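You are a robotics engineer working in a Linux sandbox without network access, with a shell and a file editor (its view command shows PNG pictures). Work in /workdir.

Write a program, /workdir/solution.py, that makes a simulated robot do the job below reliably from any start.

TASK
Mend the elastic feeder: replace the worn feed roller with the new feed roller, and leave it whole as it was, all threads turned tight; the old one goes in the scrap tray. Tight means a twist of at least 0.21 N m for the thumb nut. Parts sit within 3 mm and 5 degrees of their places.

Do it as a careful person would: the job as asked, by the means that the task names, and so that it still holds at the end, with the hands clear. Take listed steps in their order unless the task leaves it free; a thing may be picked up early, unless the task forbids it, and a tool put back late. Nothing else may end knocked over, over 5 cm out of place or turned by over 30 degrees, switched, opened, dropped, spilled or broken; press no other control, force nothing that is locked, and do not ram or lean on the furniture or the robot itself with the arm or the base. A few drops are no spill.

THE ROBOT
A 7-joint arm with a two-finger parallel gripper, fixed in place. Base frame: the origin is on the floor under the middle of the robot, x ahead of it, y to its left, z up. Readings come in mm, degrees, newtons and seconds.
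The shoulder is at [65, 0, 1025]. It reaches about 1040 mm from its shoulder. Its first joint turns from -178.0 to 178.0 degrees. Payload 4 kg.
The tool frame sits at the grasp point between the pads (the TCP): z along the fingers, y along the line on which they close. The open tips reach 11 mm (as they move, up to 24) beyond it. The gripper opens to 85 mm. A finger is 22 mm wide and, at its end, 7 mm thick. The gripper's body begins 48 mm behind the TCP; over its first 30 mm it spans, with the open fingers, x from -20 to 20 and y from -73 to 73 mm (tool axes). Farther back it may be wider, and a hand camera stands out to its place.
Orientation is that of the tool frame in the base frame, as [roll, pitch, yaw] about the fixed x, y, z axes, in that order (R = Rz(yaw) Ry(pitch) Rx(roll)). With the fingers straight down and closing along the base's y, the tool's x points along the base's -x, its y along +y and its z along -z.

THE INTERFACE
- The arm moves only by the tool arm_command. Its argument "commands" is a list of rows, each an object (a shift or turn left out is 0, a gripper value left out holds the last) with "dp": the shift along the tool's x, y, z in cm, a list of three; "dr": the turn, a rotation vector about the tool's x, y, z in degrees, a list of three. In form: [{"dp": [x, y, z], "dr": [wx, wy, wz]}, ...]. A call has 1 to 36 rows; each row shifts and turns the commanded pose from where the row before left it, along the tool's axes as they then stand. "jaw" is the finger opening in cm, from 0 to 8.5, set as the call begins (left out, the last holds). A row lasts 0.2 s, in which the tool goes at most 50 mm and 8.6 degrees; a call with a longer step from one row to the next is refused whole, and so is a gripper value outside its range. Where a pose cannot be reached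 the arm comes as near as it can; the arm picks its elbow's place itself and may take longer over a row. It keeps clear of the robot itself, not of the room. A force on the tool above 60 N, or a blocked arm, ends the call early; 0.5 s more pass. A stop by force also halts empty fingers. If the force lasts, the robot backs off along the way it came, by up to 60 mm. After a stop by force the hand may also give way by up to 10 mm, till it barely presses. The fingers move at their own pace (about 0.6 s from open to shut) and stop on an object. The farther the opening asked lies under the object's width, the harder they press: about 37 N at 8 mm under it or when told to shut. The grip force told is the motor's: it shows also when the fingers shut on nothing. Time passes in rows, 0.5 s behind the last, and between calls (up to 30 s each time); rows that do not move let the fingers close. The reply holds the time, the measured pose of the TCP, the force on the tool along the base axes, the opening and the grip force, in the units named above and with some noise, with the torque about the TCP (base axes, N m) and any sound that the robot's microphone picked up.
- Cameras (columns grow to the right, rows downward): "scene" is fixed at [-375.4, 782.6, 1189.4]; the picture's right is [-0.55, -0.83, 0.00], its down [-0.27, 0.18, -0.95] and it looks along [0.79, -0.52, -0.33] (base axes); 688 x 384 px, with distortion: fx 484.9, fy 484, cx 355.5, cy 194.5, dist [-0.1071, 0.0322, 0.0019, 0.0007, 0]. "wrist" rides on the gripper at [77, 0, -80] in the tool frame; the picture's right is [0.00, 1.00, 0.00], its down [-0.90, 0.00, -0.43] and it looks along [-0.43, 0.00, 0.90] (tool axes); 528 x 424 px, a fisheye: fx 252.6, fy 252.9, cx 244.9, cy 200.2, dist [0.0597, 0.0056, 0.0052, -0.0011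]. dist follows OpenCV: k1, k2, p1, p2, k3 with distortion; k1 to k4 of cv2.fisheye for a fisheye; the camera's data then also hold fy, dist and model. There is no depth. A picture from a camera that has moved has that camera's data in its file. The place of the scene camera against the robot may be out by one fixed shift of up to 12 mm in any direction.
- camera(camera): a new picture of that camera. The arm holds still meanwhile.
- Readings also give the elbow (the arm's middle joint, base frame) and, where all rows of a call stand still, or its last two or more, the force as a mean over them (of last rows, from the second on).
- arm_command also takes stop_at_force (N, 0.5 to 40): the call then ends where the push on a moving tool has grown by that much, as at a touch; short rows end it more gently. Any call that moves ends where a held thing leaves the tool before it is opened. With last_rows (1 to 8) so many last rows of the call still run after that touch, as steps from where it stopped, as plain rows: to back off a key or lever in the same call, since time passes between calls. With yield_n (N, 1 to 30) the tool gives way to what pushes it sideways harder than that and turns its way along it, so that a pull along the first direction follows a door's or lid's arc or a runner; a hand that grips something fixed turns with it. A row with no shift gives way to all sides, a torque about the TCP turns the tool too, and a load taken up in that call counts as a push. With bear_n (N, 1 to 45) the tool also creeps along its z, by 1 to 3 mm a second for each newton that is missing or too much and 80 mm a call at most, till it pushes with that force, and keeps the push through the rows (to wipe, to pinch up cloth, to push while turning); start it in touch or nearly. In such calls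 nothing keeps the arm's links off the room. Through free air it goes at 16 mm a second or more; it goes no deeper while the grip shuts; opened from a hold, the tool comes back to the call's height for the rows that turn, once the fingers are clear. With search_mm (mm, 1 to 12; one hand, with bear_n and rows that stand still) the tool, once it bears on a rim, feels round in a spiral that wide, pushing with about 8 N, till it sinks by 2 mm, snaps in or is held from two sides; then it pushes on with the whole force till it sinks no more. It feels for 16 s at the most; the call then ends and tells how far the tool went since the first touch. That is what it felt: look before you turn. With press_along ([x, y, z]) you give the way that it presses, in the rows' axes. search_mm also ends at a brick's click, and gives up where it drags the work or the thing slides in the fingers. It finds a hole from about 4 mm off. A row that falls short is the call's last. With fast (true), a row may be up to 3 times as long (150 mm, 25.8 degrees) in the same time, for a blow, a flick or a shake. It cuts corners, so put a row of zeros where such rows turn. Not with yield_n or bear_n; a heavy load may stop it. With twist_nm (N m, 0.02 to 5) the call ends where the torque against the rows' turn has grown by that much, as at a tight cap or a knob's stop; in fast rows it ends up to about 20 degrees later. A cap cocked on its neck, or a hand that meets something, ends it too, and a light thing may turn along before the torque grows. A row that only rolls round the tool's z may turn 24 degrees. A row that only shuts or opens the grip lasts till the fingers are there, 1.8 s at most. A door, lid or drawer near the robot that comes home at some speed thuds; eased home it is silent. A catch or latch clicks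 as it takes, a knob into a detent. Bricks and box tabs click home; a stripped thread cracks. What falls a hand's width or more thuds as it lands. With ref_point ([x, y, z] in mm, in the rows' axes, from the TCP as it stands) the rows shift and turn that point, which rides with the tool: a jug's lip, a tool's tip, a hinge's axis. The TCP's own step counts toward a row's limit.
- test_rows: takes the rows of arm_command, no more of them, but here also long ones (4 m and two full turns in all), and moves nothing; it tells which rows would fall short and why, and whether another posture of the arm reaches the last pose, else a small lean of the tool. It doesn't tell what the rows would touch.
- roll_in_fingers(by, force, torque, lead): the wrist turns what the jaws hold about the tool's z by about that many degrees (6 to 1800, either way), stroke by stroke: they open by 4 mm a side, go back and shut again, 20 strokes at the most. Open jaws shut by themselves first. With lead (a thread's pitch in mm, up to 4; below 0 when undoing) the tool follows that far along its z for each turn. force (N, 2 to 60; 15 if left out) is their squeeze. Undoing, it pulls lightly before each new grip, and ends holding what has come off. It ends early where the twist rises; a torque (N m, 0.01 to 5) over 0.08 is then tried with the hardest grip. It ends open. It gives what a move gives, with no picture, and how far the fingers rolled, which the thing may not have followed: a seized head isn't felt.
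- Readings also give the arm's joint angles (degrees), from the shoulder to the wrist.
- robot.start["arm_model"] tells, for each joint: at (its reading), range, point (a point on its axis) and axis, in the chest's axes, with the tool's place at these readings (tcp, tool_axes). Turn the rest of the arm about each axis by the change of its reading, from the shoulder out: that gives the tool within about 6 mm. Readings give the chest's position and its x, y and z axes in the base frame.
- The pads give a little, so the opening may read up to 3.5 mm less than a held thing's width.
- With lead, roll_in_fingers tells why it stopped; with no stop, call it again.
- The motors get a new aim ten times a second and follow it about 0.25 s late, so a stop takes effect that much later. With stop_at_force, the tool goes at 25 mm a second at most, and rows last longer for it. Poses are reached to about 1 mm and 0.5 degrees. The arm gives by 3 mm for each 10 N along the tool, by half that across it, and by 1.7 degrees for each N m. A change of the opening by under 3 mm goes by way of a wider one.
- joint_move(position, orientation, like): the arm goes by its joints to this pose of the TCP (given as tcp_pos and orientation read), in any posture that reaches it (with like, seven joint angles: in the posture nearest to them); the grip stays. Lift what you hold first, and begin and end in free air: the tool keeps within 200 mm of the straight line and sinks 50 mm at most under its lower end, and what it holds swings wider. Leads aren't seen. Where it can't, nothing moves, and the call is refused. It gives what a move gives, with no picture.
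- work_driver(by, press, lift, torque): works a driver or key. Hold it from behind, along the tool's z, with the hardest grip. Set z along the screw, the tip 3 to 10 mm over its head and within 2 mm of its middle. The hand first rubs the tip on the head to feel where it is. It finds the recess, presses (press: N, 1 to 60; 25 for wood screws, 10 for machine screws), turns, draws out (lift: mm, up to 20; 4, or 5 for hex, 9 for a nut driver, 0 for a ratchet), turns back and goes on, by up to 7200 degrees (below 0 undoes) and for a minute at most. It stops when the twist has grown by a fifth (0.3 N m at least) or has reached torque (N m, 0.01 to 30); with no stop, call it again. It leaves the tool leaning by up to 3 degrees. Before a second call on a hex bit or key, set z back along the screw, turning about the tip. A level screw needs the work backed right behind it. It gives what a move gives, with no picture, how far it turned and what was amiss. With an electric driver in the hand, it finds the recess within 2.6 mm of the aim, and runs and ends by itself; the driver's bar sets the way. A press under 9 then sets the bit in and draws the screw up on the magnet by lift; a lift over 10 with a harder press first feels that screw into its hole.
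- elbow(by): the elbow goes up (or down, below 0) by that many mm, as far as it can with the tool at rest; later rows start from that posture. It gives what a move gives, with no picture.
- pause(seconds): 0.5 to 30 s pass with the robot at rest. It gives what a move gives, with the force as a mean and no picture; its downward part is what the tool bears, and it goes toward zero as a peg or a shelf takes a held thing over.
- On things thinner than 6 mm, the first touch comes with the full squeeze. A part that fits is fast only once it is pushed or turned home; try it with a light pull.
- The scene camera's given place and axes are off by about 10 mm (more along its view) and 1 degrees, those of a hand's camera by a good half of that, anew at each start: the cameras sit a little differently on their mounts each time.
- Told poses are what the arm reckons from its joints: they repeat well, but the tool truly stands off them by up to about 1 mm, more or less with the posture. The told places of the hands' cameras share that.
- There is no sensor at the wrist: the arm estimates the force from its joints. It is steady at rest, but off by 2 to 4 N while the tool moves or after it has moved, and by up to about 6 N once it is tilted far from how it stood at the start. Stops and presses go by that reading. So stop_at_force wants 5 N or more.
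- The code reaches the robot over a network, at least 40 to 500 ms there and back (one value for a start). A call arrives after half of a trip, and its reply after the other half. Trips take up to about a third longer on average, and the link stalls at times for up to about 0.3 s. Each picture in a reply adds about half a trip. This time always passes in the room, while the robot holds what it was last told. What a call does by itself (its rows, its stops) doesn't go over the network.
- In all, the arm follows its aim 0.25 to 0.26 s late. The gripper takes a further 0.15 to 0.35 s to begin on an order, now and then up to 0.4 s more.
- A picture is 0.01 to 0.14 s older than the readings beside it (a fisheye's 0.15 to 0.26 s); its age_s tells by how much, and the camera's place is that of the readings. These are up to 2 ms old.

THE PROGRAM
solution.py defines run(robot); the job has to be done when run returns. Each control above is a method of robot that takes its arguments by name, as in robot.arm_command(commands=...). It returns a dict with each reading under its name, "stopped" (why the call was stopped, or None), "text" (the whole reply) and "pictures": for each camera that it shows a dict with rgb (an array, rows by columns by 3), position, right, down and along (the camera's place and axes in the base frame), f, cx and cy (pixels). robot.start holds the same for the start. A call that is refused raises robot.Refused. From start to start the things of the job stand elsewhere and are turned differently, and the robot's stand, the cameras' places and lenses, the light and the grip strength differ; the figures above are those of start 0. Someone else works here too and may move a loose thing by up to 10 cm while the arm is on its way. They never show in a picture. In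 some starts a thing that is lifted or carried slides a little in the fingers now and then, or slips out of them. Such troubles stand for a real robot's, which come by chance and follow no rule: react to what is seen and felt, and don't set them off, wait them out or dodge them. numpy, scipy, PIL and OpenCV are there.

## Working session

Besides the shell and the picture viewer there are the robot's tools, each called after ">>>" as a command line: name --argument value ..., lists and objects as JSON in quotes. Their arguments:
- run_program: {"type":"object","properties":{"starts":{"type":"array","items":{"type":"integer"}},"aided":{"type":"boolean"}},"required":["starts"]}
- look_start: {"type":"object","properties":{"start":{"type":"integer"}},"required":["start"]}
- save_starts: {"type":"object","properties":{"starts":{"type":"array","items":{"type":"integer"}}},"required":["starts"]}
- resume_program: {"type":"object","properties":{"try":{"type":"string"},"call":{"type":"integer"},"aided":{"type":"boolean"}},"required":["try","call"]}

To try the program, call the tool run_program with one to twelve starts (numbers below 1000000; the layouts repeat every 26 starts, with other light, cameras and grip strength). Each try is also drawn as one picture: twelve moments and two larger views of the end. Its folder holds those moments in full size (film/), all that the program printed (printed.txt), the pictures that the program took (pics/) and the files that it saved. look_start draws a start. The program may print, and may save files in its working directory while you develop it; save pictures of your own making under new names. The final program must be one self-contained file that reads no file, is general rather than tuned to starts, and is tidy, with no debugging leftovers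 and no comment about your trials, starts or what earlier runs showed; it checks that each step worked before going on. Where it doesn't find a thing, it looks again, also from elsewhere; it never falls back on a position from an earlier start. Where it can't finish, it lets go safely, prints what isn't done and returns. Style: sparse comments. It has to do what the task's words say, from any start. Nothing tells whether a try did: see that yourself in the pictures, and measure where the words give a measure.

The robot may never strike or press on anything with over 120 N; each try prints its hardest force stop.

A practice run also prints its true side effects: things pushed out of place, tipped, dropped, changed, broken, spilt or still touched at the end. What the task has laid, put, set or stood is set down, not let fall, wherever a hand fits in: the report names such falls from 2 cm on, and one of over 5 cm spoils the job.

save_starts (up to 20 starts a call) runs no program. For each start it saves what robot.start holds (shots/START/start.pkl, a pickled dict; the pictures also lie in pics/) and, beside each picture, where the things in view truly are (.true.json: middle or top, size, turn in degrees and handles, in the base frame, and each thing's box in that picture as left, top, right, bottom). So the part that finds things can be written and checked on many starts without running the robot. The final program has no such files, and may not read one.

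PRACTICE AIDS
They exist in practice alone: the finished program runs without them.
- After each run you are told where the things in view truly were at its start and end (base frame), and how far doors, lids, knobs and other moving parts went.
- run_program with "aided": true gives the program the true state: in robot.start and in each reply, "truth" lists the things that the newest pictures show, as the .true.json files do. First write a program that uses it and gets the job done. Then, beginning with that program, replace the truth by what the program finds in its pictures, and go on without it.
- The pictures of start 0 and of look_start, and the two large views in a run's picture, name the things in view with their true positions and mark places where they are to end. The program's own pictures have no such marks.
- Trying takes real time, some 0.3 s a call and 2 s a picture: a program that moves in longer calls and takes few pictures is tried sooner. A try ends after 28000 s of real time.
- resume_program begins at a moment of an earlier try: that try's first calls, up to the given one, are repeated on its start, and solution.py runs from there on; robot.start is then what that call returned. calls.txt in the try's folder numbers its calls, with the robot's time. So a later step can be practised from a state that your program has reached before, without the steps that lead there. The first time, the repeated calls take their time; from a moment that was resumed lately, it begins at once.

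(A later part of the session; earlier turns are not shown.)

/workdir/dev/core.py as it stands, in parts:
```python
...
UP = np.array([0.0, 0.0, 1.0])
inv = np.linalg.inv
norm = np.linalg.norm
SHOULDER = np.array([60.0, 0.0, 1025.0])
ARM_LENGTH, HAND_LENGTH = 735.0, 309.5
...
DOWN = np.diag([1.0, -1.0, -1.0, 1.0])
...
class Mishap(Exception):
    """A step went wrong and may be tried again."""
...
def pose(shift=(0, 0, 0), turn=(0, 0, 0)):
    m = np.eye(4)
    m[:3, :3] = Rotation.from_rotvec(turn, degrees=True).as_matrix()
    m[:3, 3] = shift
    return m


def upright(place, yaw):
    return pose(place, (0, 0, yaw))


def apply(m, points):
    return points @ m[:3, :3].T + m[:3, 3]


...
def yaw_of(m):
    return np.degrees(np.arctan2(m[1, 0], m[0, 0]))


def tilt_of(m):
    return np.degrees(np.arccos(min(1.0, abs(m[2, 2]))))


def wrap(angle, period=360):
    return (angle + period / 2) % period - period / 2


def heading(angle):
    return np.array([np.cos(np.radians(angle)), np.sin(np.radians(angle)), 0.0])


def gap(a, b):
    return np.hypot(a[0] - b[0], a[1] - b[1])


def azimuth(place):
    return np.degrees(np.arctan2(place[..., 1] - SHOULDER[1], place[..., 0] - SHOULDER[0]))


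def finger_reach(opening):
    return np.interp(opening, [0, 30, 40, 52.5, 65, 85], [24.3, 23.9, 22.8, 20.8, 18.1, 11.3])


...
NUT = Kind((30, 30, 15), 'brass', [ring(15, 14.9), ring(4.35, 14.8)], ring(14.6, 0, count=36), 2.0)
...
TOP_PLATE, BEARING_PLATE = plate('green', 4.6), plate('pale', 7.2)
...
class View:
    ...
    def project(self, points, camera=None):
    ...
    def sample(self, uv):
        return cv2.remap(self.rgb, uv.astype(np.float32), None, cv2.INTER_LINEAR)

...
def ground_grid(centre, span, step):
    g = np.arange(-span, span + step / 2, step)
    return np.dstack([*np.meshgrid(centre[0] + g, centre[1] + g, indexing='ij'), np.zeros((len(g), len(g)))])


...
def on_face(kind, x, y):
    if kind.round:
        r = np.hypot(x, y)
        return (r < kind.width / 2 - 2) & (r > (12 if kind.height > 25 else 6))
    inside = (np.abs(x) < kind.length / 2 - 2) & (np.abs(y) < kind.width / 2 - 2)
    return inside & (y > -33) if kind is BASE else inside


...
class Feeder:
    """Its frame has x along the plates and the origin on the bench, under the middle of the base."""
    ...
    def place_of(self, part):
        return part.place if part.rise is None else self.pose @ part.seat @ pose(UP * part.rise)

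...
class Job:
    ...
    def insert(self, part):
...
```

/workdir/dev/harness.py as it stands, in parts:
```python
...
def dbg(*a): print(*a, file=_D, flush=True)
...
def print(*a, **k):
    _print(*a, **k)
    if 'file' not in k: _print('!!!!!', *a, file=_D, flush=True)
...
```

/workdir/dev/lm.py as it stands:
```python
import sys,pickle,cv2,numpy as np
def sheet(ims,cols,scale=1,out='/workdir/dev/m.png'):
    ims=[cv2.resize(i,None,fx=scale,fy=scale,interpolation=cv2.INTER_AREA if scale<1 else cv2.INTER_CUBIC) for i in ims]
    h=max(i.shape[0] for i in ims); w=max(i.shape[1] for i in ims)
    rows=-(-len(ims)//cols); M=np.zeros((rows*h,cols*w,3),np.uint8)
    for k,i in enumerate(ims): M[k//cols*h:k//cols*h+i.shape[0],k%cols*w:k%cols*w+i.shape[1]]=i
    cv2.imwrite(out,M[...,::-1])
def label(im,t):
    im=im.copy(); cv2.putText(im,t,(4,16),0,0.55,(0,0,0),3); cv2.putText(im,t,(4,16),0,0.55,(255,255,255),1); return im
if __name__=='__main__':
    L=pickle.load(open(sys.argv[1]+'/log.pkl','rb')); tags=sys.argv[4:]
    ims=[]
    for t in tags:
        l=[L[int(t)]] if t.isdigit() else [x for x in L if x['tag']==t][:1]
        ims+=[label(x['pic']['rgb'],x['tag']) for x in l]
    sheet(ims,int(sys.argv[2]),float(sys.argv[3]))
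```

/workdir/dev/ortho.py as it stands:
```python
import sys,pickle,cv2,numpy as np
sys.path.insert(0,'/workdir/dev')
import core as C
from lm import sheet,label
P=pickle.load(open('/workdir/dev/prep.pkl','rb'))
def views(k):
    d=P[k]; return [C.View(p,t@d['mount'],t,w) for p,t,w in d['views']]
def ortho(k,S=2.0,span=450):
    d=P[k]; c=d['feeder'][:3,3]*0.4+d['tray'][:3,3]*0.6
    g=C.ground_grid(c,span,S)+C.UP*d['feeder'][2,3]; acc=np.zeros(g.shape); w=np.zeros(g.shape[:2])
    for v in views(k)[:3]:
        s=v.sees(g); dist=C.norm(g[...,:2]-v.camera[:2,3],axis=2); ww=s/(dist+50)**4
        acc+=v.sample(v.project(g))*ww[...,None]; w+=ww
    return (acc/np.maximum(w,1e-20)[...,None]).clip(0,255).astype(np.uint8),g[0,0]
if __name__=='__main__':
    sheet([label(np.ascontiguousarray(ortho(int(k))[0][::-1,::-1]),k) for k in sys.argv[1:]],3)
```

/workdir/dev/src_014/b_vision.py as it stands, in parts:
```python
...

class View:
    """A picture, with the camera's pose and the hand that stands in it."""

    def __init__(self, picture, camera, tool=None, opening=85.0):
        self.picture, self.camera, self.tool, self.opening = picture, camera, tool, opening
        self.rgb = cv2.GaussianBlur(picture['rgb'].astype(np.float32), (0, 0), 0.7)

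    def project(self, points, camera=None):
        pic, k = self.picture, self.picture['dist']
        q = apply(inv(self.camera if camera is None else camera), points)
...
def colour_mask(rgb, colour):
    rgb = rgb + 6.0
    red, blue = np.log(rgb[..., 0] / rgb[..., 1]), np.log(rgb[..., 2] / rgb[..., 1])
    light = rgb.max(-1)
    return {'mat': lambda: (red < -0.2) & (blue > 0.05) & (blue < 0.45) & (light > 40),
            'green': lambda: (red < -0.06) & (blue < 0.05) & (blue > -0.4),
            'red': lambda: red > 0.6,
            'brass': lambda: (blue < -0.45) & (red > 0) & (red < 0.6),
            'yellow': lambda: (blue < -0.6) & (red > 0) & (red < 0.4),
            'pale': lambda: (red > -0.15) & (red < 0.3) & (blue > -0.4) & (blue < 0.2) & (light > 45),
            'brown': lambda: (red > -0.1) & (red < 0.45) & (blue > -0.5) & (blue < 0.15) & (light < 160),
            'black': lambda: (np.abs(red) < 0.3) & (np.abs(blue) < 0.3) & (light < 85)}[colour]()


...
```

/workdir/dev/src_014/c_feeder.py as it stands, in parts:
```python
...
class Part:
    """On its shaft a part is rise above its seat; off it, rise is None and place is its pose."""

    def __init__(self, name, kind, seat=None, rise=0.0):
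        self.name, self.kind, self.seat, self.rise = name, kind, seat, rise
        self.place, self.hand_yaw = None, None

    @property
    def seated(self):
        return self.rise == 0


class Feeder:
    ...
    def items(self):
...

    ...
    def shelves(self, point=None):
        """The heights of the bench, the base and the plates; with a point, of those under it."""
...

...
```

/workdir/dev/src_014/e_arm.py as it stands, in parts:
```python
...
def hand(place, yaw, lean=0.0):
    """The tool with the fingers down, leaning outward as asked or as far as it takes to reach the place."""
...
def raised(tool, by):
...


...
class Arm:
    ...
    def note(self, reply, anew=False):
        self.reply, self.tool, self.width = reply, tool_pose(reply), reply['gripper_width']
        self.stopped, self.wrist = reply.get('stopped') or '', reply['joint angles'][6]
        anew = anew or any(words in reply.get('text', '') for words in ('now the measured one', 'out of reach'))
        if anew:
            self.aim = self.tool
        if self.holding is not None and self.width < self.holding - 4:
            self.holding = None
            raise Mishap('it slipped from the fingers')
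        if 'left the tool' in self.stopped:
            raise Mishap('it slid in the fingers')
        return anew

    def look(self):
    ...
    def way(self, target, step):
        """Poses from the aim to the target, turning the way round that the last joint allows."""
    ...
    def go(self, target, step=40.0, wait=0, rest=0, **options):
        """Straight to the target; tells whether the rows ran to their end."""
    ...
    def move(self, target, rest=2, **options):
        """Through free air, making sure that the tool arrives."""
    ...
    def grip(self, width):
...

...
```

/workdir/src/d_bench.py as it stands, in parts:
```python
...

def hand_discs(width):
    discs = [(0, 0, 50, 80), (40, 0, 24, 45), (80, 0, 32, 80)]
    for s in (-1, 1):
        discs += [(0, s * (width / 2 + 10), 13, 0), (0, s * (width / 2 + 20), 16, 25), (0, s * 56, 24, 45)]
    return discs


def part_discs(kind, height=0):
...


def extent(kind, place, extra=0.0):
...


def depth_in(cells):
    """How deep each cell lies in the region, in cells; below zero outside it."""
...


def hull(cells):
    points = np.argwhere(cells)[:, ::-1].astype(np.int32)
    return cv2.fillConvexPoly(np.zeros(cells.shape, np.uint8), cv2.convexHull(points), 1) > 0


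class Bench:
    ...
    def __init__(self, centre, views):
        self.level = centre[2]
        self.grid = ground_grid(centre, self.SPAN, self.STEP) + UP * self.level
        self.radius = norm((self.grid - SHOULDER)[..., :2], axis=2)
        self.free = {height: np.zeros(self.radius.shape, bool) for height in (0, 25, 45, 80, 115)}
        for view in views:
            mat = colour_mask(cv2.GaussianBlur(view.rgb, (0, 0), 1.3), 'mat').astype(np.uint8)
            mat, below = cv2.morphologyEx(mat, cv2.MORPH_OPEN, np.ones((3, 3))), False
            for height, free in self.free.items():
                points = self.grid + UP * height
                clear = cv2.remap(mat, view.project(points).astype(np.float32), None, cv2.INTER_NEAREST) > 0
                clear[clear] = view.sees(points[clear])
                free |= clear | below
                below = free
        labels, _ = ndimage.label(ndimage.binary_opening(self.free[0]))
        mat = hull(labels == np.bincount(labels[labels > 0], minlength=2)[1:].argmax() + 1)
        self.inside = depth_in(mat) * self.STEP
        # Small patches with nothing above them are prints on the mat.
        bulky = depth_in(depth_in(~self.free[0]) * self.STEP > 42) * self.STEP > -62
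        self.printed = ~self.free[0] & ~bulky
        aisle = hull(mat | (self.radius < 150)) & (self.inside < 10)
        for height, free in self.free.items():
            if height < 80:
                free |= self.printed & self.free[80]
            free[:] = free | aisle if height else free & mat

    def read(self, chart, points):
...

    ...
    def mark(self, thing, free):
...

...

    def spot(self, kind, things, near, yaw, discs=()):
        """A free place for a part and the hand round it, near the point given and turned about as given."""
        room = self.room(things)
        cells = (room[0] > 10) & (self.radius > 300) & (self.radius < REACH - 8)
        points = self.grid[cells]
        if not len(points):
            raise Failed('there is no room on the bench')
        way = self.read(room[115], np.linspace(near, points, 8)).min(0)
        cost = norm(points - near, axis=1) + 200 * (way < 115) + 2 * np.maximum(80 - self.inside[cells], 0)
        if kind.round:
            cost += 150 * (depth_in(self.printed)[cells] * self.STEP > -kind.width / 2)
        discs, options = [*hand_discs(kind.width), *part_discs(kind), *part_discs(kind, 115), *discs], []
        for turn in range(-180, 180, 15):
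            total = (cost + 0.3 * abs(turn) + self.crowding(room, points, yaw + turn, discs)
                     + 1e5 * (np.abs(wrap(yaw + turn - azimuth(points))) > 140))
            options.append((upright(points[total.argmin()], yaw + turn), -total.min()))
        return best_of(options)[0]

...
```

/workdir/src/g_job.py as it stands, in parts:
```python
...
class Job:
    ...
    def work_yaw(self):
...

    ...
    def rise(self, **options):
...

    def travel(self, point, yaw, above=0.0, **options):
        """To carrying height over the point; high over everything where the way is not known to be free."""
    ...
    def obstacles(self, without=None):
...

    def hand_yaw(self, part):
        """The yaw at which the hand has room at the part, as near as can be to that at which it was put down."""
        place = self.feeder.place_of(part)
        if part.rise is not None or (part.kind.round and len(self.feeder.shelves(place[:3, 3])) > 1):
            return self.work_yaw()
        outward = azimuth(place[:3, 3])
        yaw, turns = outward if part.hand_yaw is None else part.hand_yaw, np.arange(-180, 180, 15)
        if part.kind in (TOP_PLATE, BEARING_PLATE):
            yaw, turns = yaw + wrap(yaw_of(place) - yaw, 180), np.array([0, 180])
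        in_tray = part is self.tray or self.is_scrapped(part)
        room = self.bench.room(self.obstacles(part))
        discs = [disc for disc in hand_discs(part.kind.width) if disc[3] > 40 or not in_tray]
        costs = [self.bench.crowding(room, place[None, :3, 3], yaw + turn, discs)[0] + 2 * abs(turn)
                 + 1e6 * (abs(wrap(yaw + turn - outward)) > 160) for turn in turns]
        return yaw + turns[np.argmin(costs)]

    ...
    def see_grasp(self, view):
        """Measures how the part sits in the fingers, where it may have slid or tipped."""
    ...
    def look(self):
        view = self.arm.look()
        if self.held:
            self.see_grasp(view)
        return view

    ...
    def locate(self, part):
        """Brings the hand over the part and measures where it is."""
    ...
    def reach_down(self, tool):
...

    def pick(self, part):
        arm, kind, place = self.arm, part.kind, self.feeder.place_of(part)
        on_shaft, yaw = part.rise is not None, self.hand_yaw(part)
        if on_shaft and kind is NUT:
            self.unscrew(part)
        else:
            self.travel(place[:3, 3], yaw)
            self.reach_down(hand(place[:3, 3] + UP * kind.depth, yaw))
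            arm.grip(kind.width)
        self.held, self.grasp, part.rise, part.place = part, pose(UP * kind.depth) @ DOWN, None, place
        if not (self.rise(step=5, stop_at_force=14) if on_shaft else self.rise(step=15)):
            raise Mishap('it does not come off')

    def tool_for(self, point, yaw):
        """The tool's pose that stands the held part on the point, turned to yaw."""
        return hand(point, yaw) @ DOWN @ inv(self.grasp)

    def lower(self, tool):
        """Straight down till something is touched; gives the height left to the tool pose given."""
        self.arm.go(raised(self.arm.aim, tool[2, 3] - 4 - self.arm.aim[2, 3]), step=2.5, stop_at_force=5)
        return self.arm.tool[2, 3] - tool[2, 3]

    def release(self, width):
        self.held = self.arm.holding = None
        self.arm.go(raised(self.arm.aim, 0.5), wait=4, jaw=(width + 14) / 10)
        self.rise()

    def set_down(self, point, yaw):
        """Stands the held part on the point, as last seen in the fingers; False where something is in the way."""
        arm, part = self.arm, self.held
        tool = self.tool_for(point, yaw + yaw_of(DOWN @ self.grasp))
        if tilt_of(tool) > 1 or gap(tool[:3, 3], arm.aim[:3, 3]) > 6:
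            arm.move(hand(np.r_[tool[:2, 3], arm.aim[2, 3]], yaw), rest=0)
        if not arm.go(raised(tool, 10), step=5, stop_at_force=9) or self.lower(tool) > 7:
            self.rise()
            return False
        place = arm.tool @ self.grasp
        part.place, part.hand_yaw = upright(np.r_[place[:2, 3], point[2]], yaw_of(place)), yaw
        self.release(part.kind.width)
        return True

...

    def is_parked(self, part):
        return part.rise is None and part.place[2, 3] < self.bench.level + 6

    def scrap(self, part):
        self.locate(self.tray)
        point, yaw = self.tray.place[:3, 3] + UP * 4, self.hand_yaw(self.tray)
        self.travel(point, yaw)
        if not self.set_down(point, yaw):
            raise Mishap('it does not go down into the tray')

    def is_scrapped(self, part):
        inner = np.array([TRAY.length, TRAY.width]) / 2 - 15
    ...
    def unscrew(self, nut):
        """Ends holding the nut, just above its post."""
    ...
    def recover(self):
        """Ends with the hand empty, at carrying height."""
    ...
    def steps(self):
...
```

View /workdir/dev/m.png

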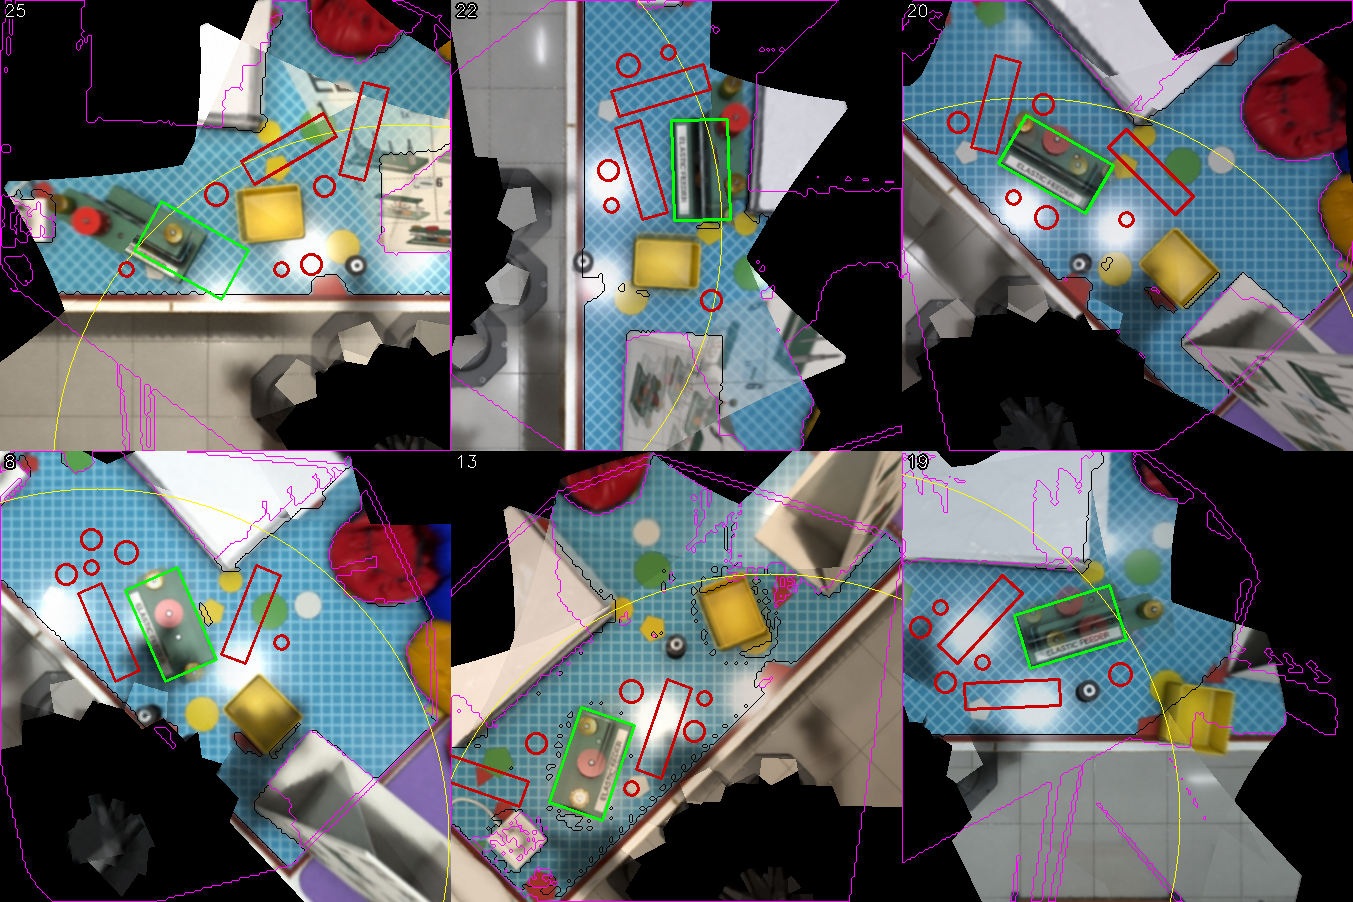

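```bash
cd /workdir; cat > dev/t_wb.py <<'E'
import sys,pickle,cv2,numpy as np
sys.path.insert(0,'/workdir/dev')
import core as C
from ortho import P,views
def chroma(px): px=px+6.; return np.log(px[...,0]/px[...,1]),np.log(px[...,2]/px[...,1]),px.max(-1)
def matc(rgb):
    r,b,l=chroma(cv2.GaussianBlur(rgb,(0,0),1.5)[::3,::3]); m=(r<-0.12)&(b-r>0.25)&(l>40)
    return np.median(r[m]),np.median(b[m]),np.median(l[m]),m.mean()
np.set_printoptions(precision=2,suppress=True,linewidth=200)
rows=[]
for k in range(26):
    V=views(k); f=C.Feeder(); f.pose=P[k]['feeder']; M=np.array([matc(v.rgb) for v in V]); o=[]
    for kind,pl,vs in ((C.TOP_PLATE,f.place_of(f.top),V[3:]),(C.WHEEL,f.place_of(f.wheel),V[3:]),(C.NUT,f.place_of(f.nuts[0]),V[3:])):
        face=C.ground_grid((0,0),kind.length/2,kind.width/16).reshape(-1,3)+C.UP*kind.height
        face=C.apply(pl,face[C.on_face(kind,face[:,0],face[:,1])])
        px=np.concatenate([v.sample(v.project(face)[None])[0] for v in vs]); o+=[np.median(x) for x in chroma(px)]
    rows.append(np.r_[np.median(M,0)[:3],o]); print('%2d'%k,'mat',np.median(M,0)[:3],'sd',M.std(0)[:2],'minshare %.2f'%M[:,3].min(),'plate',np.array(o[:3]),'nut',np.array(o[6:]), 'scene',np.array(matc(P[k]['scene']['rgb'].astype(np.float32))[:2]))
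R=np.array(rows); print(R.mean(0)); print(R.std(0))
for j in (3,4,6,7,9,10): i=j%3; print(j,'raw sd %.3f  balanced sd %.3f slope %.2f'%(R[:,j].std(),(R[:,j]-R[:,i]).std(),np.polyfit(R[:,i],R[:,j],1)[0]))
E
python dev/t_wb.py
```

```text
 0 mat [ -0.45   0.15 216.02] sd [0.02 0.01] minshare 0.16 plate [ -0.22  -0.14 104.89] nut [  0.26  -1.08 127.14] scene [-0.35  0.13]
 1 mat [ -0.46   0.12 167.74] sd [0.01 0.  ] minshare 0.09 plate [-0.2  -0.18 81.76] nut [  0.24  -1.07 158.58] scene [-0.44  0.12]
 2 mat [ -0.47   0.12 156.12] sd [0.01 0.  ] minshare 0.17 plate [-0.21 -0.18 82.59] nut [  0.23  -1.03 162.55] scene [-0.43  0.11]
 3 mat [ -0.45   0.11 165.71] sd [0.01 0.  ] minshare 0.16 plate [-0.16 -0.19 85.63] nut [ 0.29 -1.2  75.11] scene [-0.45  0.12]
 4 mat [ -0.48   0.17 222.55] sd [0.01 0.  ] minshare 0.18 plate [-0.2  -0.12 96.82] nut [  0.25  -1.03 119.95] scene [-0.49  0.19]
 5 mat [ -0.45   0.13 168.92] sd [0. 0.] minshare 0.26 plate [-0.2  -0.18 88.75] nut [  0.28  -1.1  100.19] scene [-0.48  0.15]
 6 mat [ -0.49   0.21 204.46] sd [0.01 0.  ] minshare 0.25 plate [-0.23 -0.09 77.13] nut [  0.22  -0.92 166.36] scene [-0.49  0.2 ]
 7 mat [ -0.43   0.13 191.75] sd [0.01 0.  ] minshare 0.17 plate [-0.18 -0.17 98.15] nut [  0.25  -0.98 188.76] scene [-0.46  0.18]
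 8 mat [ -0.48   0.15 191.67] sd [0.01 0.  ] minshare 0.24 plate [ -0.22  -0.15 103.83] nut [  0.21  -0.95 194.27] scene [-0.49  0.15]
 9 mat [ -0.46   0.19 179.68] sd [0.01 0.  ] minshare 0.23 plate [ -0.22  -0.1  101.33] nut [  0.23  -0.93 170.87] scene [-0.47  0.21]
10 mat [ -0.48   0.16 190.48] sd [0.01 0.  ] minshare 0.19 plate [-0.22 -0.13 93.42] nut [  0.2   -0.93 181.24] scene [-0.53  0.18]
11 mat [ -0.45   0.15 175.31] sd [0.01 0.  ] minshare 0.22 plate [-0.21 -0.16 84.53] nut [  0.27  -1.05 145.69] scene [-0.42  0.13]
12 mat [ -0.48   0.16 183.69] sd [0.01 0.  ] minshare 0.14 plate [-0.23 -0.14 81.66] nut [  0.24  -1.02 158.09] scene [-0.44  0.14]
13 mat [ -0.39   0.06 147.81] sd [0.01 0.  ] minshare 0.17 plate [-0.1  -0.25 91.23] nut [ 0.35 -1.32 79.35] scene [-0.43  0.09]
14 mat [ -0.42   0.08 175.65] sd [0.01 0.  ] minshare 0.21 plate [ -0.14  -0.23 105.12] nut [ 0.32 -1.23 97.31] scene [-0.43  0.1 ]
15 mat [ -0.46   0.17 129.94] sd [0.01 0.  ] minshare 0.21 plate [-0.19 -0.14 71.  ] nut [  0.25  -0.98 132.38] scene [-0.44  0.17]
16 mat [ -0.47   0.14 179.42] sd [0.01 0.  ] minshare 0.12 plate [-0.18 -0.17 83.64] nut [  0.24  -0.95 193.37] scene [-0.46  0.16]
17 mat [ -0.5    0.2  160.23] sd [0.01 0.  ] minshare 0.27 plate [-0.25 -0.09 87.99] nut [  0.19  -0.91 159.96] scene [-0.48  0.2 ]
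18 mat [ -0.44   0.1  166.55] sd [0.01 0.  ] minshare 0.14 plate [-0.18 -0.21 89.51] nut [  0.29  -1.17 160.69] scene [-0.4   0.12]
19 mat [ -0.53   0.18 159.07] sd [0.01 0.  ] minshare 0.23 plate [-0.27 -0.12 68.6 ] nut [ 0.21 -1.08 78.98] scene [-0.51  0.18]
20 mat [ -0.46   0.19 164.74] sd [0.01 0.  ] minshare 0.17 plate [-0.2  -0.11 84.1 ] nut [  0.24  -0.95 160.69] scene [-0.42  0.2 ]
21 mat [ -0.37   0.06 162.98] sd [0.01 0.  ] minshare 0.16 plate [-0.1  -0.26 90.74] nut [  0.33  -1.12 182.62] scene [-0.46  0.11]
22 mat [ -0.48   0.19 163.52] sd [0.01 0.  ] minshare 0.10 plate [-0.21 -0.11 75.07] nut [  0.23  -0.95 154.31] scene [-0.47  0.19]
23 mat [ -0.49   0.16 179.27] sd [0.01 0.  ] minshare 0.24 plate [-0.25 -0.14 82.95] nut [  0.23  -1.08 133.58] scene [-0.45  0.16]
24 mat [ -0.47   0.17 158.86] sd [0.01 0.  ] minshare 0.15 plate [-0.23 -0.14 79.18] nut [  0.24  -1.   148.73] scene [-0.42  0.16]
25 mat [ -0.44   0.1  173.74] sd [0.01 0.01] minshare 0.10 plate [-0.16 -0.22 87.41] nut [  0.28  -1.08 180.76] scene [-0.45  0.12]
[ -0.46   0.15 174.46  -0.2   -0.16  87.58   1.16  -0.1   93.89   0.25  -1.04 146.6 ]
[ 0.03  0.04 19.83  0.04  0.05  9.7   0.08  0.06 11.62  0.04  0.1  35.25]
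3 raw sd 0.041  balanced sd 0.016 slope 1.19
4 raw sd 0.047  balanced sd 0.009 slope 1.14
6 raw sd 0.075  balanced sd 0.060 slope 1.50
7 raw sd 0.062  balanced sd 0.024 slope 1.49
9 raw sd 0.038  balanced sd 0.017 slope 1.08
10 raw sd 0.102  balanced sd 0.073 slope 2.07
```

```bash
cd /workdir; python - <<'E'
def sub(p,*pairs):
    s=open(p).read()
    for a,b in pairs:
        assert s.count(a)==1,(s.count(a),a)
        s=s.replace(a,b)
    open(p,'w').write(s)
open('dev/sub.py','w').write('''def sub(p,*pairs):
    p='/workdir/src/'+p; s=open(p).read()
    for a,b in pairs:
        assert s.count(a)==1,(s.count(a),a)
        s=s.replace(a,b)
    open(p,'w').write(s)
def between(p,a,b,new):
    p='/workdir/src/'+p; s=open(p).read(); i=s.index(a); j=s.index(b,i) if b else len(s)
    open(p,'w').write(s[:i]+new+s[j:])
''')
import sys; sys.path.insert(0,'dev')
from sub import sub,between
sub('b_vision.py',
("""class View:
""","""def tints(rgb):
    rgb = rgb + 6.0
    return np.log(rgb[..., 0] / rgb[..., 1]), np.log(rgb[..., 2] / rgb[..., 1]), rgb.max(-1)


def balanced(rgb):
    \"\"\"The picture without its colour cast, judged by the blue mat.\"\"\"
    red, blue, light = tints(cv2.GaussianBlur(rgb, (0, 0), 1.5)[::3, ::3])
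    mat = (red < -0.12) & (blue - red > 0.25) & (light > 40)
    if mat.mean() < 0.04:
        return rgb
    cast = np.clip([np.median(red[mat]) + 0.46, 0, np.median(blue[mat]) - 0.15], -0.15, 0.15)
    return rgb * np.exp(-cast).astype(np.float32)


class View:
"""),
("self.rgb = cv2.GaussianBlur(picture['rgb'].astype(np.float32), (0, 0), 0.7)","self.rgb = balanced(cv2.GaussianBlur(picture['rgb'].astype(np.float32), (0, 0), 0.7))"),
("""    rgb = rgb + 6.0
    red, blue = np.log(rgb[..., 0] / rgb[..., 1]), np.log(rgb[..., 2] / rgb[..., 1])
    light = rgb.max(-1)
    return {'mat'""","""    red, blue, light = tints(rgb)
    return {'mat'"""))
sub('d_bench.py',
("(0, s * (width / 2 + 10), 13, 0)","(0, s * (width / 2 + 10), 13, 5)"),
("for height in (0, 25, 45, 80, 115)}","for height in (0, 5, 25, 45, 80, 115)}"),
("""def hull(cells):""","""def broad(cells, radius):
    \"\"\"What is left of a region without its parts narrower than the radius, with a margin.\"\"\"
    return ndimage.distance_transform_edt(ndimage.distance_transform_edt(cells) <= radius) < radius + 4


def hull(cells):"""),
("""        # Small patches with nothing above them are prints on the mat.
        bulky = depth_in(depth_in(~self.free[0]) * self.STEP > 42) * self.STEP > -62
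        self.printed = ~self.free[0] & ~bulky
        aisle = hull(mat | (self.radius < 150)) & (self.inside < 10)
        for height, free in self.free.items():
            if height < 80:
                free |= self.printed & self.free[80]
            free[:] = free | aisle if height else free & mat
""","""        flat = ~broad(~self.free[0], 38 / self.STEP)    # small patches are prints on the mat
        self.printed = ~self.free[0] & flat
        aisle = hull(mat | (self.radius < 150)) & (self.inside < 10)
        for height, free in self.free.items():
            free[:] = free | aisle if height else free
            free |= flat & ~broad(~free, 38 / self.STEP)
        self.free[0] &= mat
"""),
("    def spot(self, kind, things, near, yaw, discs=()):","    def spot(self, kind, things, near, yaw, leans=()):"),
("""        discs, options = [*hand_discs(kind.width), *part_discs(kind), *part_discs(kind, 115), *discs], []
""","""        discs = [*hand_discs(kind.width), *part_discs(kind), *part_discs(kind, 115), *(LEANING_HAND if leans else [])]
        options = []
"""),
("""            options.append((upright(points[total.argmin()]""","""            for lean in leans:
                wrist = apply(upright(UP * 30, yaw + turn) @ pose(turn=(0, lean, 0)), UP * HAND_LENGTH) + points
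                span = norm(wrist - SHOULDER, axis=1)
                total += 1e5 * ((span < 340) | (span > ARM_LENGTH - 35))
            options.append((upright(points[total.argmin()]"""),
("""def hand_discs(width):""","""LEANS = (35, -55)       # the hand's lean before and after a quarter turn of a part; its camera goes down first
LEANING_HAND = [(-220, 0, 50, 80), (-280, 0, 50, 115), (-160, 0, 50, 45), (-100, 0, 50, 25), (-45, 0, 65, 25),
                (60, 0, 55, 25), (125, 0, 45, 25), (170, 0, 50, 115)]


def hand_discs(width):"""))
sub('e_arm.py',
("""        if anew:
            self.aim = self.tool
        if self.holding is not None and self.width < self.holding - 4:
            self.holding = None
            raise Mishap('it slipped from the fingers')
        if 'left the tool' in self.stopped:
            raise Mishap('it slid in the fingers')
        return anew
""","""        lost = self.holding is not None and self.width < self.holding - 4
        if anew or lost:
            self.aim = self.tool
        if lost:
            self.holding = None
            raise Mishap('it slipped from the fingers')
        if 'left the tool' in self.stopped:
            raise Mishap('it slid in the fingers')
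        return anew
"""))
sub('c_feeder.py',
('''    """On its shaft a part is rise above its seat; off it, rise is None and place is its pose."""
''','''    """On its shaft a part is rise above its seat; off it, rise is None and place is its pose.

    One that lies tipped by tilt, toward the x of its place, has the place that it would have if righted about its middle.
    """
'''),
("        self.place, self.hand_yaw = None, None\n","        self.place, self.tilt, self.hand_yaw, self.fell = None, 0.0, None, False\n"))
sub('g_job.py',
("""        if part.rise is not None or (part.kind.round and len(self.feeder.shelves(place[:3, 3])) > 1):
""","""        any_way = part.kind not in (TOP_PLATE, BEARING_PLATE) and not 15 < part.tilt < 165
        if part.rise is not None or (any_way and len(self.feeder.shelves(place[:3, 3])) > 1):
"""),
("        if part.kind in (TOP_PLATE, BEARING_PLATE):\n","        if not any_way:\n"))
between('g_job.py',"    def pick(self, part):","    def is_parked(",'''    def pick(self, part):
        arm, kind, place = self.arm, part.kind, self.feeder.place_of(part)
        on_shaft, yaw = part.rise is not None, self.hand_yaw(part)
        depth = min(kind.depth, kind.height / 2 - 3 + finger_reach(kind.width)) if part.tilt else kind.depth
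        if on_shaft and kind is NUT:
            self.unscrew(part)
        else:
            self.travel(place[:3, 3], yaw, jaw=(kind.width + 14) / 10)
            self.reach_down(hand(place[:3, 3] + UP * depth, yaw))
            arm.grip(kind.width)
        self.held, self.grasp, part.rise, part.place = part, pose(UP * depth) @ DOWN, None, place
        if not (self.rise(step=5, stop_at_force=14) if on_shaft else self.rise(step=15)):
            raise Mishap('it does not come off')

    def tool_for(self, point, yaw):
        """The tool's pose that stands the held part on the point, turned to yaw."""
        return hand(point, yaw) @ DOWN @ inv(self.grasp)

    def lower(self, tool, force=5):
        """Straight down till something is touched; gives the height left to the tool pose given."""
        self.arm.go(raised(self.arm.aim, tool[2, 3] - 4 - self.arm.aim[2, 3]), step=2.5, stop_at_force=force)
        return self.arm.tool[2, 3] - tool[2, 3]

    def open_round(self, width):
        self.held = self.arm.holding = None
        self.arm.go(raised(self.arm.aim, 0.5), wait=4, jaw=(width + 14) / 10)

    def release(self, width):
        self.open_round(width)
        self.rise()

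    def set_down(self, point, yaw):
        """Lowers the held part onto the point, as last seen in the fingers; False where something is in the way."""
        arm, part = self.arm, self.held
        tool = self.tool_for(point, yaw + yaw_of(DOWN @ self.grasp))
        slack = part.kind.length / 2 * abs(np.sin(np.radians(part.tilt)))
        if tilt_of(tool) > 1 or gap(tool[:3, 3], arm.aim[:3, 3]) > 6:
            arm.move(hand(np.r_[tool[:2, 3], arm.aim[2, 3]], yaw), rest=0)
        if not arm.go(raised(tool, 10 + slack), step=5, stop_at_force=9) or self.lower(tool) > 7 + slack:
            self.rise()
            return False
        place = arm.tool @ self.grasp
        part.place, part.hand_yaw = upright(np.r_[place[:2, 3], point[2]], yaw_of(place)), yaw
        return True

    def quarter_turn(self, part, on_edge):
        """Takes a new grip on the part between the fingers and tips it over about the line on which they close."""
        arm, kind = self.arm, part.kind
        before, after = (kind.width / 2, kind.height / 2)[::1 if on_edge else -1]
        hold = DOWN @ pose((4 if on_edge else -4, 0, 4 - finger_reach(kind.width)))

        def tool(height, lean):
            return upright(part.place[:3, 3] + UP * height, part.hand_yaw) @ pose(turn=(0, lean, 0)) @ hold

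        self.open_round(kind.width)
        arm.go(raised(arm.aim, 5))
        arm.move(tool(before + 6, LEANS[0]), stop_at_force=15)
        self.reach_down(tool(before + 0.5, LEANS[0]))
        arm.grip(kind.width)
        arm.go(tool(kind.width / 2 + 20, LEANS[0]), step=10)
        arm.move(tool(kind.width / 2 + 12, LEANS[1]), stop_at_force=15)
        self.lower(tool(after, LEANS[1]))

    def parking_spot(self, part, leans=()):
        near, yaw, things = self.feeder.pose[:3, 3], self.work_yaw(), self.obstacles(part)
        for plate in (self.feeder.top, self.feeder.bearing):
            if plate.seated and part.kind.round and not leans:
                kept = self.bench.spot(plate.kind, things, near, yaw)
                things += [extent(plate.kind, kept), (kept, 14, 48, 8)]
        return self.bench.spot(part.kind, things, near, yaw, leans)

    def park(self, part):
        """Lays the held part on the bench, flat and the right way up."""
        turns = round(part.tilt / 90) if part.kind.round else 0
        for _ in range(3):
            spot = self.parking_spot(part, LEANS if turns else ())
            self.travel(spot[:3, 3], yaw_of(spot))
            self.look()
            if self.set_down(spot[:3, 3], yaw_of(spot)):
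                part.tilt = 0.0
                for left in range(turns, 0, -1):
                    self.quarter_turn(part, left == 1)
                return self.release(part.kind.width)
            self.bench.mark(extent(part.kind, spot, 15), False)
        raise Mishap('there is no free place for it')

''')
sub('g_job.py',("""            raise Mishap('it does not go down into the tray')
""","""            raise Mishap('it does not go down into the tray')
        self.release(part.kind.width)
"""),("        if self.held:\n            self.see_grasp(view)","        if self.held and not self.held.tilt:\n            self.see_grasp(view)"))
E
python dev/build.py; python dev/t_plan.py | awk '{print}' | grep -E '\^|/-'
cat > dev/x_tumble.py <<'E'
def shots(job, part, tag):
    p = part.place[:3, 3]; yaw = part.hand_yaw if abs(wrap(part.hand_yaw - azimuth(p))) < 100 else azimuth(p)
    for off, above in ((0, 0), (0, 80), (60, 30), (-60, 30)):
        job.travel(p + heading(yaw + 90) * off + np.array([12, -9, 0]), yaw, above); job.arm.look()
    dbg('     # SHOTS', tag, part.name, SPY.n - 6, [(t['centre'], t['tilt'], t['yaw']) for t in SPY.truth if 'centre' in t and gap(t['centre'], p) < 40])
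def tumble(job, part):
    job.locate(part); job.pick(part)
    spot = job.parking_spot(part, LEANS); job.travel(spot[:3, 3], yaw_of(spot)); job.look()
    job.set_down(spot[:3, 3], yaw_of(spot)); job.quarter_turn(part, False); job.release(part.kind.width)
    shots(job, part, 'edge')
    part.tilt = 90.; part.place = upright(part.place[:3, 3] + UP * (part.kind.width - part.kind.height) / 2, part.hand_yaw)
    job.pick(part); job.park(part); shots(job, part, 'flipped')
    job.travel(part.place[:3, 3], part.hand_yaw); job.arm.move(hand(part.place[:3, 3] + UP * (part.kind.depth + 35), part.hand_yaw)); job.arm.look()
    part.tilt = 180.; job.pick(part); job.arm.look(); job.park(part); shots(job, part, 'upright')
    job.travel(part.place[:3, 3], part.hand_yaw); job.arm.move(hand(part.place[:3, 3] + UP * (part.kind.depth + 35), part.hand_yaw)); job.arm.look()
def EDIT(job, steps):
    f = job.feeder
    def T(p):
        def w():
            try: tumble(job, p)
            except Mishap as e: print('EXP', e); job.recover()
        return 'tumble ' + p.name, w
    return [steps[0], T(f.new), T(f.wheel), T(f.nuts[0]), steps[3], steps[4], T(f.gears[0])]
E
python dev/build.py dev/harness.py dev/x_tumble.py
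```

```text
 0 246/16  116/11^  95/ 8  120/ 9  361/14  412/16  178/ 8     0/50    15/12  slide 38 6s
 5 152/16  169/22  166/14  148/16  199/14  202/14  117/ 9    30/18    30/-0  slide 0 6s
 6 285/18  210/25  220/29  121/14  300/12  344/17  181/13     0/32   -15/17^ slide 0 7s
 8 171/24  197/15  223/15  126/14  231/17  233/15  161/16     0/17    30/-20^ slide 0 7s
14 223/32  313/29  185/15  120/13  351/14  162/10  230/15   -90/ 9^   45/13  slide 0 5s
17 171/23  103/ 8  231/18  163/15  185/15  258/53  175/18    75/ 4^  -30/12  slide 0 7s
18 171/16  156/ 8  242/13  127/14  365/15  290/ 5  185/ 6     0/45   -30/-9  slide 0 4s
19 138/15  188/12  253/19  177/14  274/18  296/16  187/12    15/-1^    0/27  slide 0 5s
20 173/18  179/13  213/54  170/14  130/ 7  228/ 9  118/12     0/ 8     0/-18^ slide 0 6s
22 197/15^ 232/32  249/18  125/18  192/16  193/16  170/15    15/21   105/11  slide 0 5s
```

>>> run_program --starts '[31,2]' --aided true

```text
start 31: the program crashed; ended at 53 s after 25 calls; force stops 0; side effects: none; picture: runs/017_start31/film.png
truly, at the start (base frame, mm): elastic feeder base middle [522.0, -109.0, 754.0], turned -100.0 degrees; feed roller middle [243.0, -239.0, 719.0], turned 159.0 degrees; pinch roller middle [519.0, -129.0, 735.0], turned -100.0 degrees; bearing plate middle [522.0, -109.0, 758.0], turned -100.0 degrees; top plate middle [522.0, -109.0, 781.0], turned -100.0 degrees; hand wheel middle [526.0, -89.0, 794.0], turned -100.0 degrees; thumb nut middle [536.0, -32.0, 792.0], turned -100.0 degrees; thumb nut middle [509.0, -186.0, 792.0], turned -100.0 degrees; worn feed roller middle [526.0, -89.0, 735.0], turned -100.0 degrees; scrap top [318.0, -332.0, 708.0], turned -135.0 degrees; poly mailer middle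 [833.0, -225.0, 734.0], its own corners [[775.0, -459.0, 733.0], [1070.0, -190.0, 735.0], [891.0, 9.0, 733.0], [596.0, -260.0, 733.0]], 100% lying open; banded mailer bundle middle [834.0, -226.0, 718.0], turned 41.0 degrees; scrap tray middle [318.0, -332.0, 720.0], turned -135.0 degrees
truly, at the end (base frame, mm): elastic feeder base middle [522.0, -109.0, 754.0], turned -100.0 degrees; feed roller middle [243.0, -239.0, 719.0], turned 159.0 degrees; pinch roller middle [519.0, -129.0, 735.0], turned -100.0 degrees; bearing plate middle [522.0, -109.0, 758.0], turned -100.0 degrees; top plate middle [522.0, -109.0, 781.0], turned -100.0 degrees; hand wheel middle [526.0, -89.0, 794.0], turned -100.0 degrees; thumb nut middle [536.0, -32.0, 792.0], turned -100.0 degrees; thumb nut middle [509.0, -186.0, 792.0], turned -100.0 degrees; worn feed roller middle [526.0, -89.0, 735.0], turned -100.0 degrees; scrap top [318.0, -332.0, 708.0], turned -135.0 degrees; scrap tray middle [318.0, -332.0, 720.0], turned -135.0 degrees; poly mailer middle [833.0, -225.0, 734.0], its own corners [[775.0, -459.0, 733.0], [1070.0, -190.0, 735.0], [891.0, 9.0, 733.0], [596.0, -260.0, 733.0]], 100% lying open; banded mailer bundle middle [834.0, -226.0, 718.0], turned 41.0 degrees; iron plug middle [785.0, 191.0, 725.0], turned 45.0 degrees
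Traceback (most recent call last):
  File "solution.py", line 1486, in run
    try: _run(SPY)
         ~~~~^^^^^
  File "solution.py", line 1391, in run
    steps[0][1]()
    ~~~~~~~~~~~^^
  File "solution.py", line 1472, in w
    if f == s.prepare: _pk.dump((s.bench.level, s.bench.grid[0, 0], s.bench.free, s.bench.outline, s.feeder.pose, s.feeder.new.place, s.tray.place), open('bench.pkl', 'wb'))
                                                                                  ^^^^^^^^^^^^^^^
AttributeError: 'Bench' object has no attribute 'outline'

start 2: the program crashed; ended at 67 s after 25 calls; force stops 0; side effects: none; picture: runs/017_start2/film.png
truly, at the start (base frame, mm): elastic feeder base middle [429.0, -402.0, 754.0], turned 151.0 degrees; feed roller middle [97.0, -411.0, 719.0], turned 179.0 degrees; pinch roller middle [412.0, -392.0, 735.0], turned 151.0 degrees; bearing plate middle [429.0, -402.0, 758.0], turned 151.0 degrees; gear middle [447.0, -412.0, 768.0], turned 151.0 degrees; gear middle [412.0, -392.0, 768.0], turned 158.0 degrees; top plate middle [429.0, -402.0, 781.0], turned 151.0 degrees; hand wheel middle [447.0, -412.0, 794.0], turned 151.0 degrees; thumb nut middle [497.0, -440.0, 792.0], turned 151.0 degrees; thumb nut middle [361.0, -364.0, 792.0], turned 151.0 degrees; worn feed roller middle [447.0, -412.0, 735.0], turned 151.0 degrees; scrap top [215.0, -455.0, 708.0], turned 100.0 degrees; scrap tray middle [215.0, -455.0, 720.0], turned 100.0 degrees
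truly, at the end (base frame, mm): elastic feeder base middle [429.0, -402.0, 754.0], turned 151.0 degrees; feed roller middle [97.0, -411.0, 719.0], turned 179.0 degrees; pinch roller middle [412.0, -392.0, 735.0], turned 151.0 degrees; bearing plate middle [429.0, -402.0, 758.0], turned 151.0 degrees; gear middle [447.0, -412.0, 768.0], turned 151.0 degrees; gear middle [412.0, -392.0, 768.0], turned 158.0 degrees; top plate middle [429.0, -402.0, 781.0], turned 151.0 degrees; hand wheel middle [447.0, -412.0, 794.0], turned 151.0 degrees; thumb nut middle [497.0, -440.0, 792.0], turned 151.0 degrees; thumb nut middle [361.0, -364.0, 792.0], turned 151.0 degrees; worn feed roller middle [447.0, -412.0, 735.0], turned 151.0 degrees; scrap top [215.0, -455.0, 708.0], turned 100.0 degrees; scrap tray middle [215.0, -455.0, 720.0], turned 100.0 degrees; iron plug middle [690.0, -420.0, 725.0], turned 0.0 degrees; poly mailer middle [430.0, -748.0, 734.0], its own corners [[223.0, -872.0, 733.0], [623.0, -891.0, 735.0], [637.0, -624.0, 733.0], [237.0, -605.0, 733.0]], 100% lying open; banded mailer bundle middle [430.0, -750.0, 718.0], turned -4.0 degrees
Traceback (most recent call last):
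  File "solution.py", line 1486, in run
    try: _run(SPY)
         ~~~~^^^^^
  File "solution.py", line 1391, in run
    steps[0][1]()
    ~~~~~~~~~~~^^
  File "solution.py", line 1472, in w
    if f == s.prepare: _pk.dump((s.bench.level, s.bench.grid[0, 0], s.bench.free, s.bench.outline, s.feeder.pose, s.feeder.new.place, s.tray.place), open('bench.pkl', 'wb'))
                                                                                  ^^^^^^^^^^^^^^^
AttributeError: 'Bench' object has no attribute 'outline'
```

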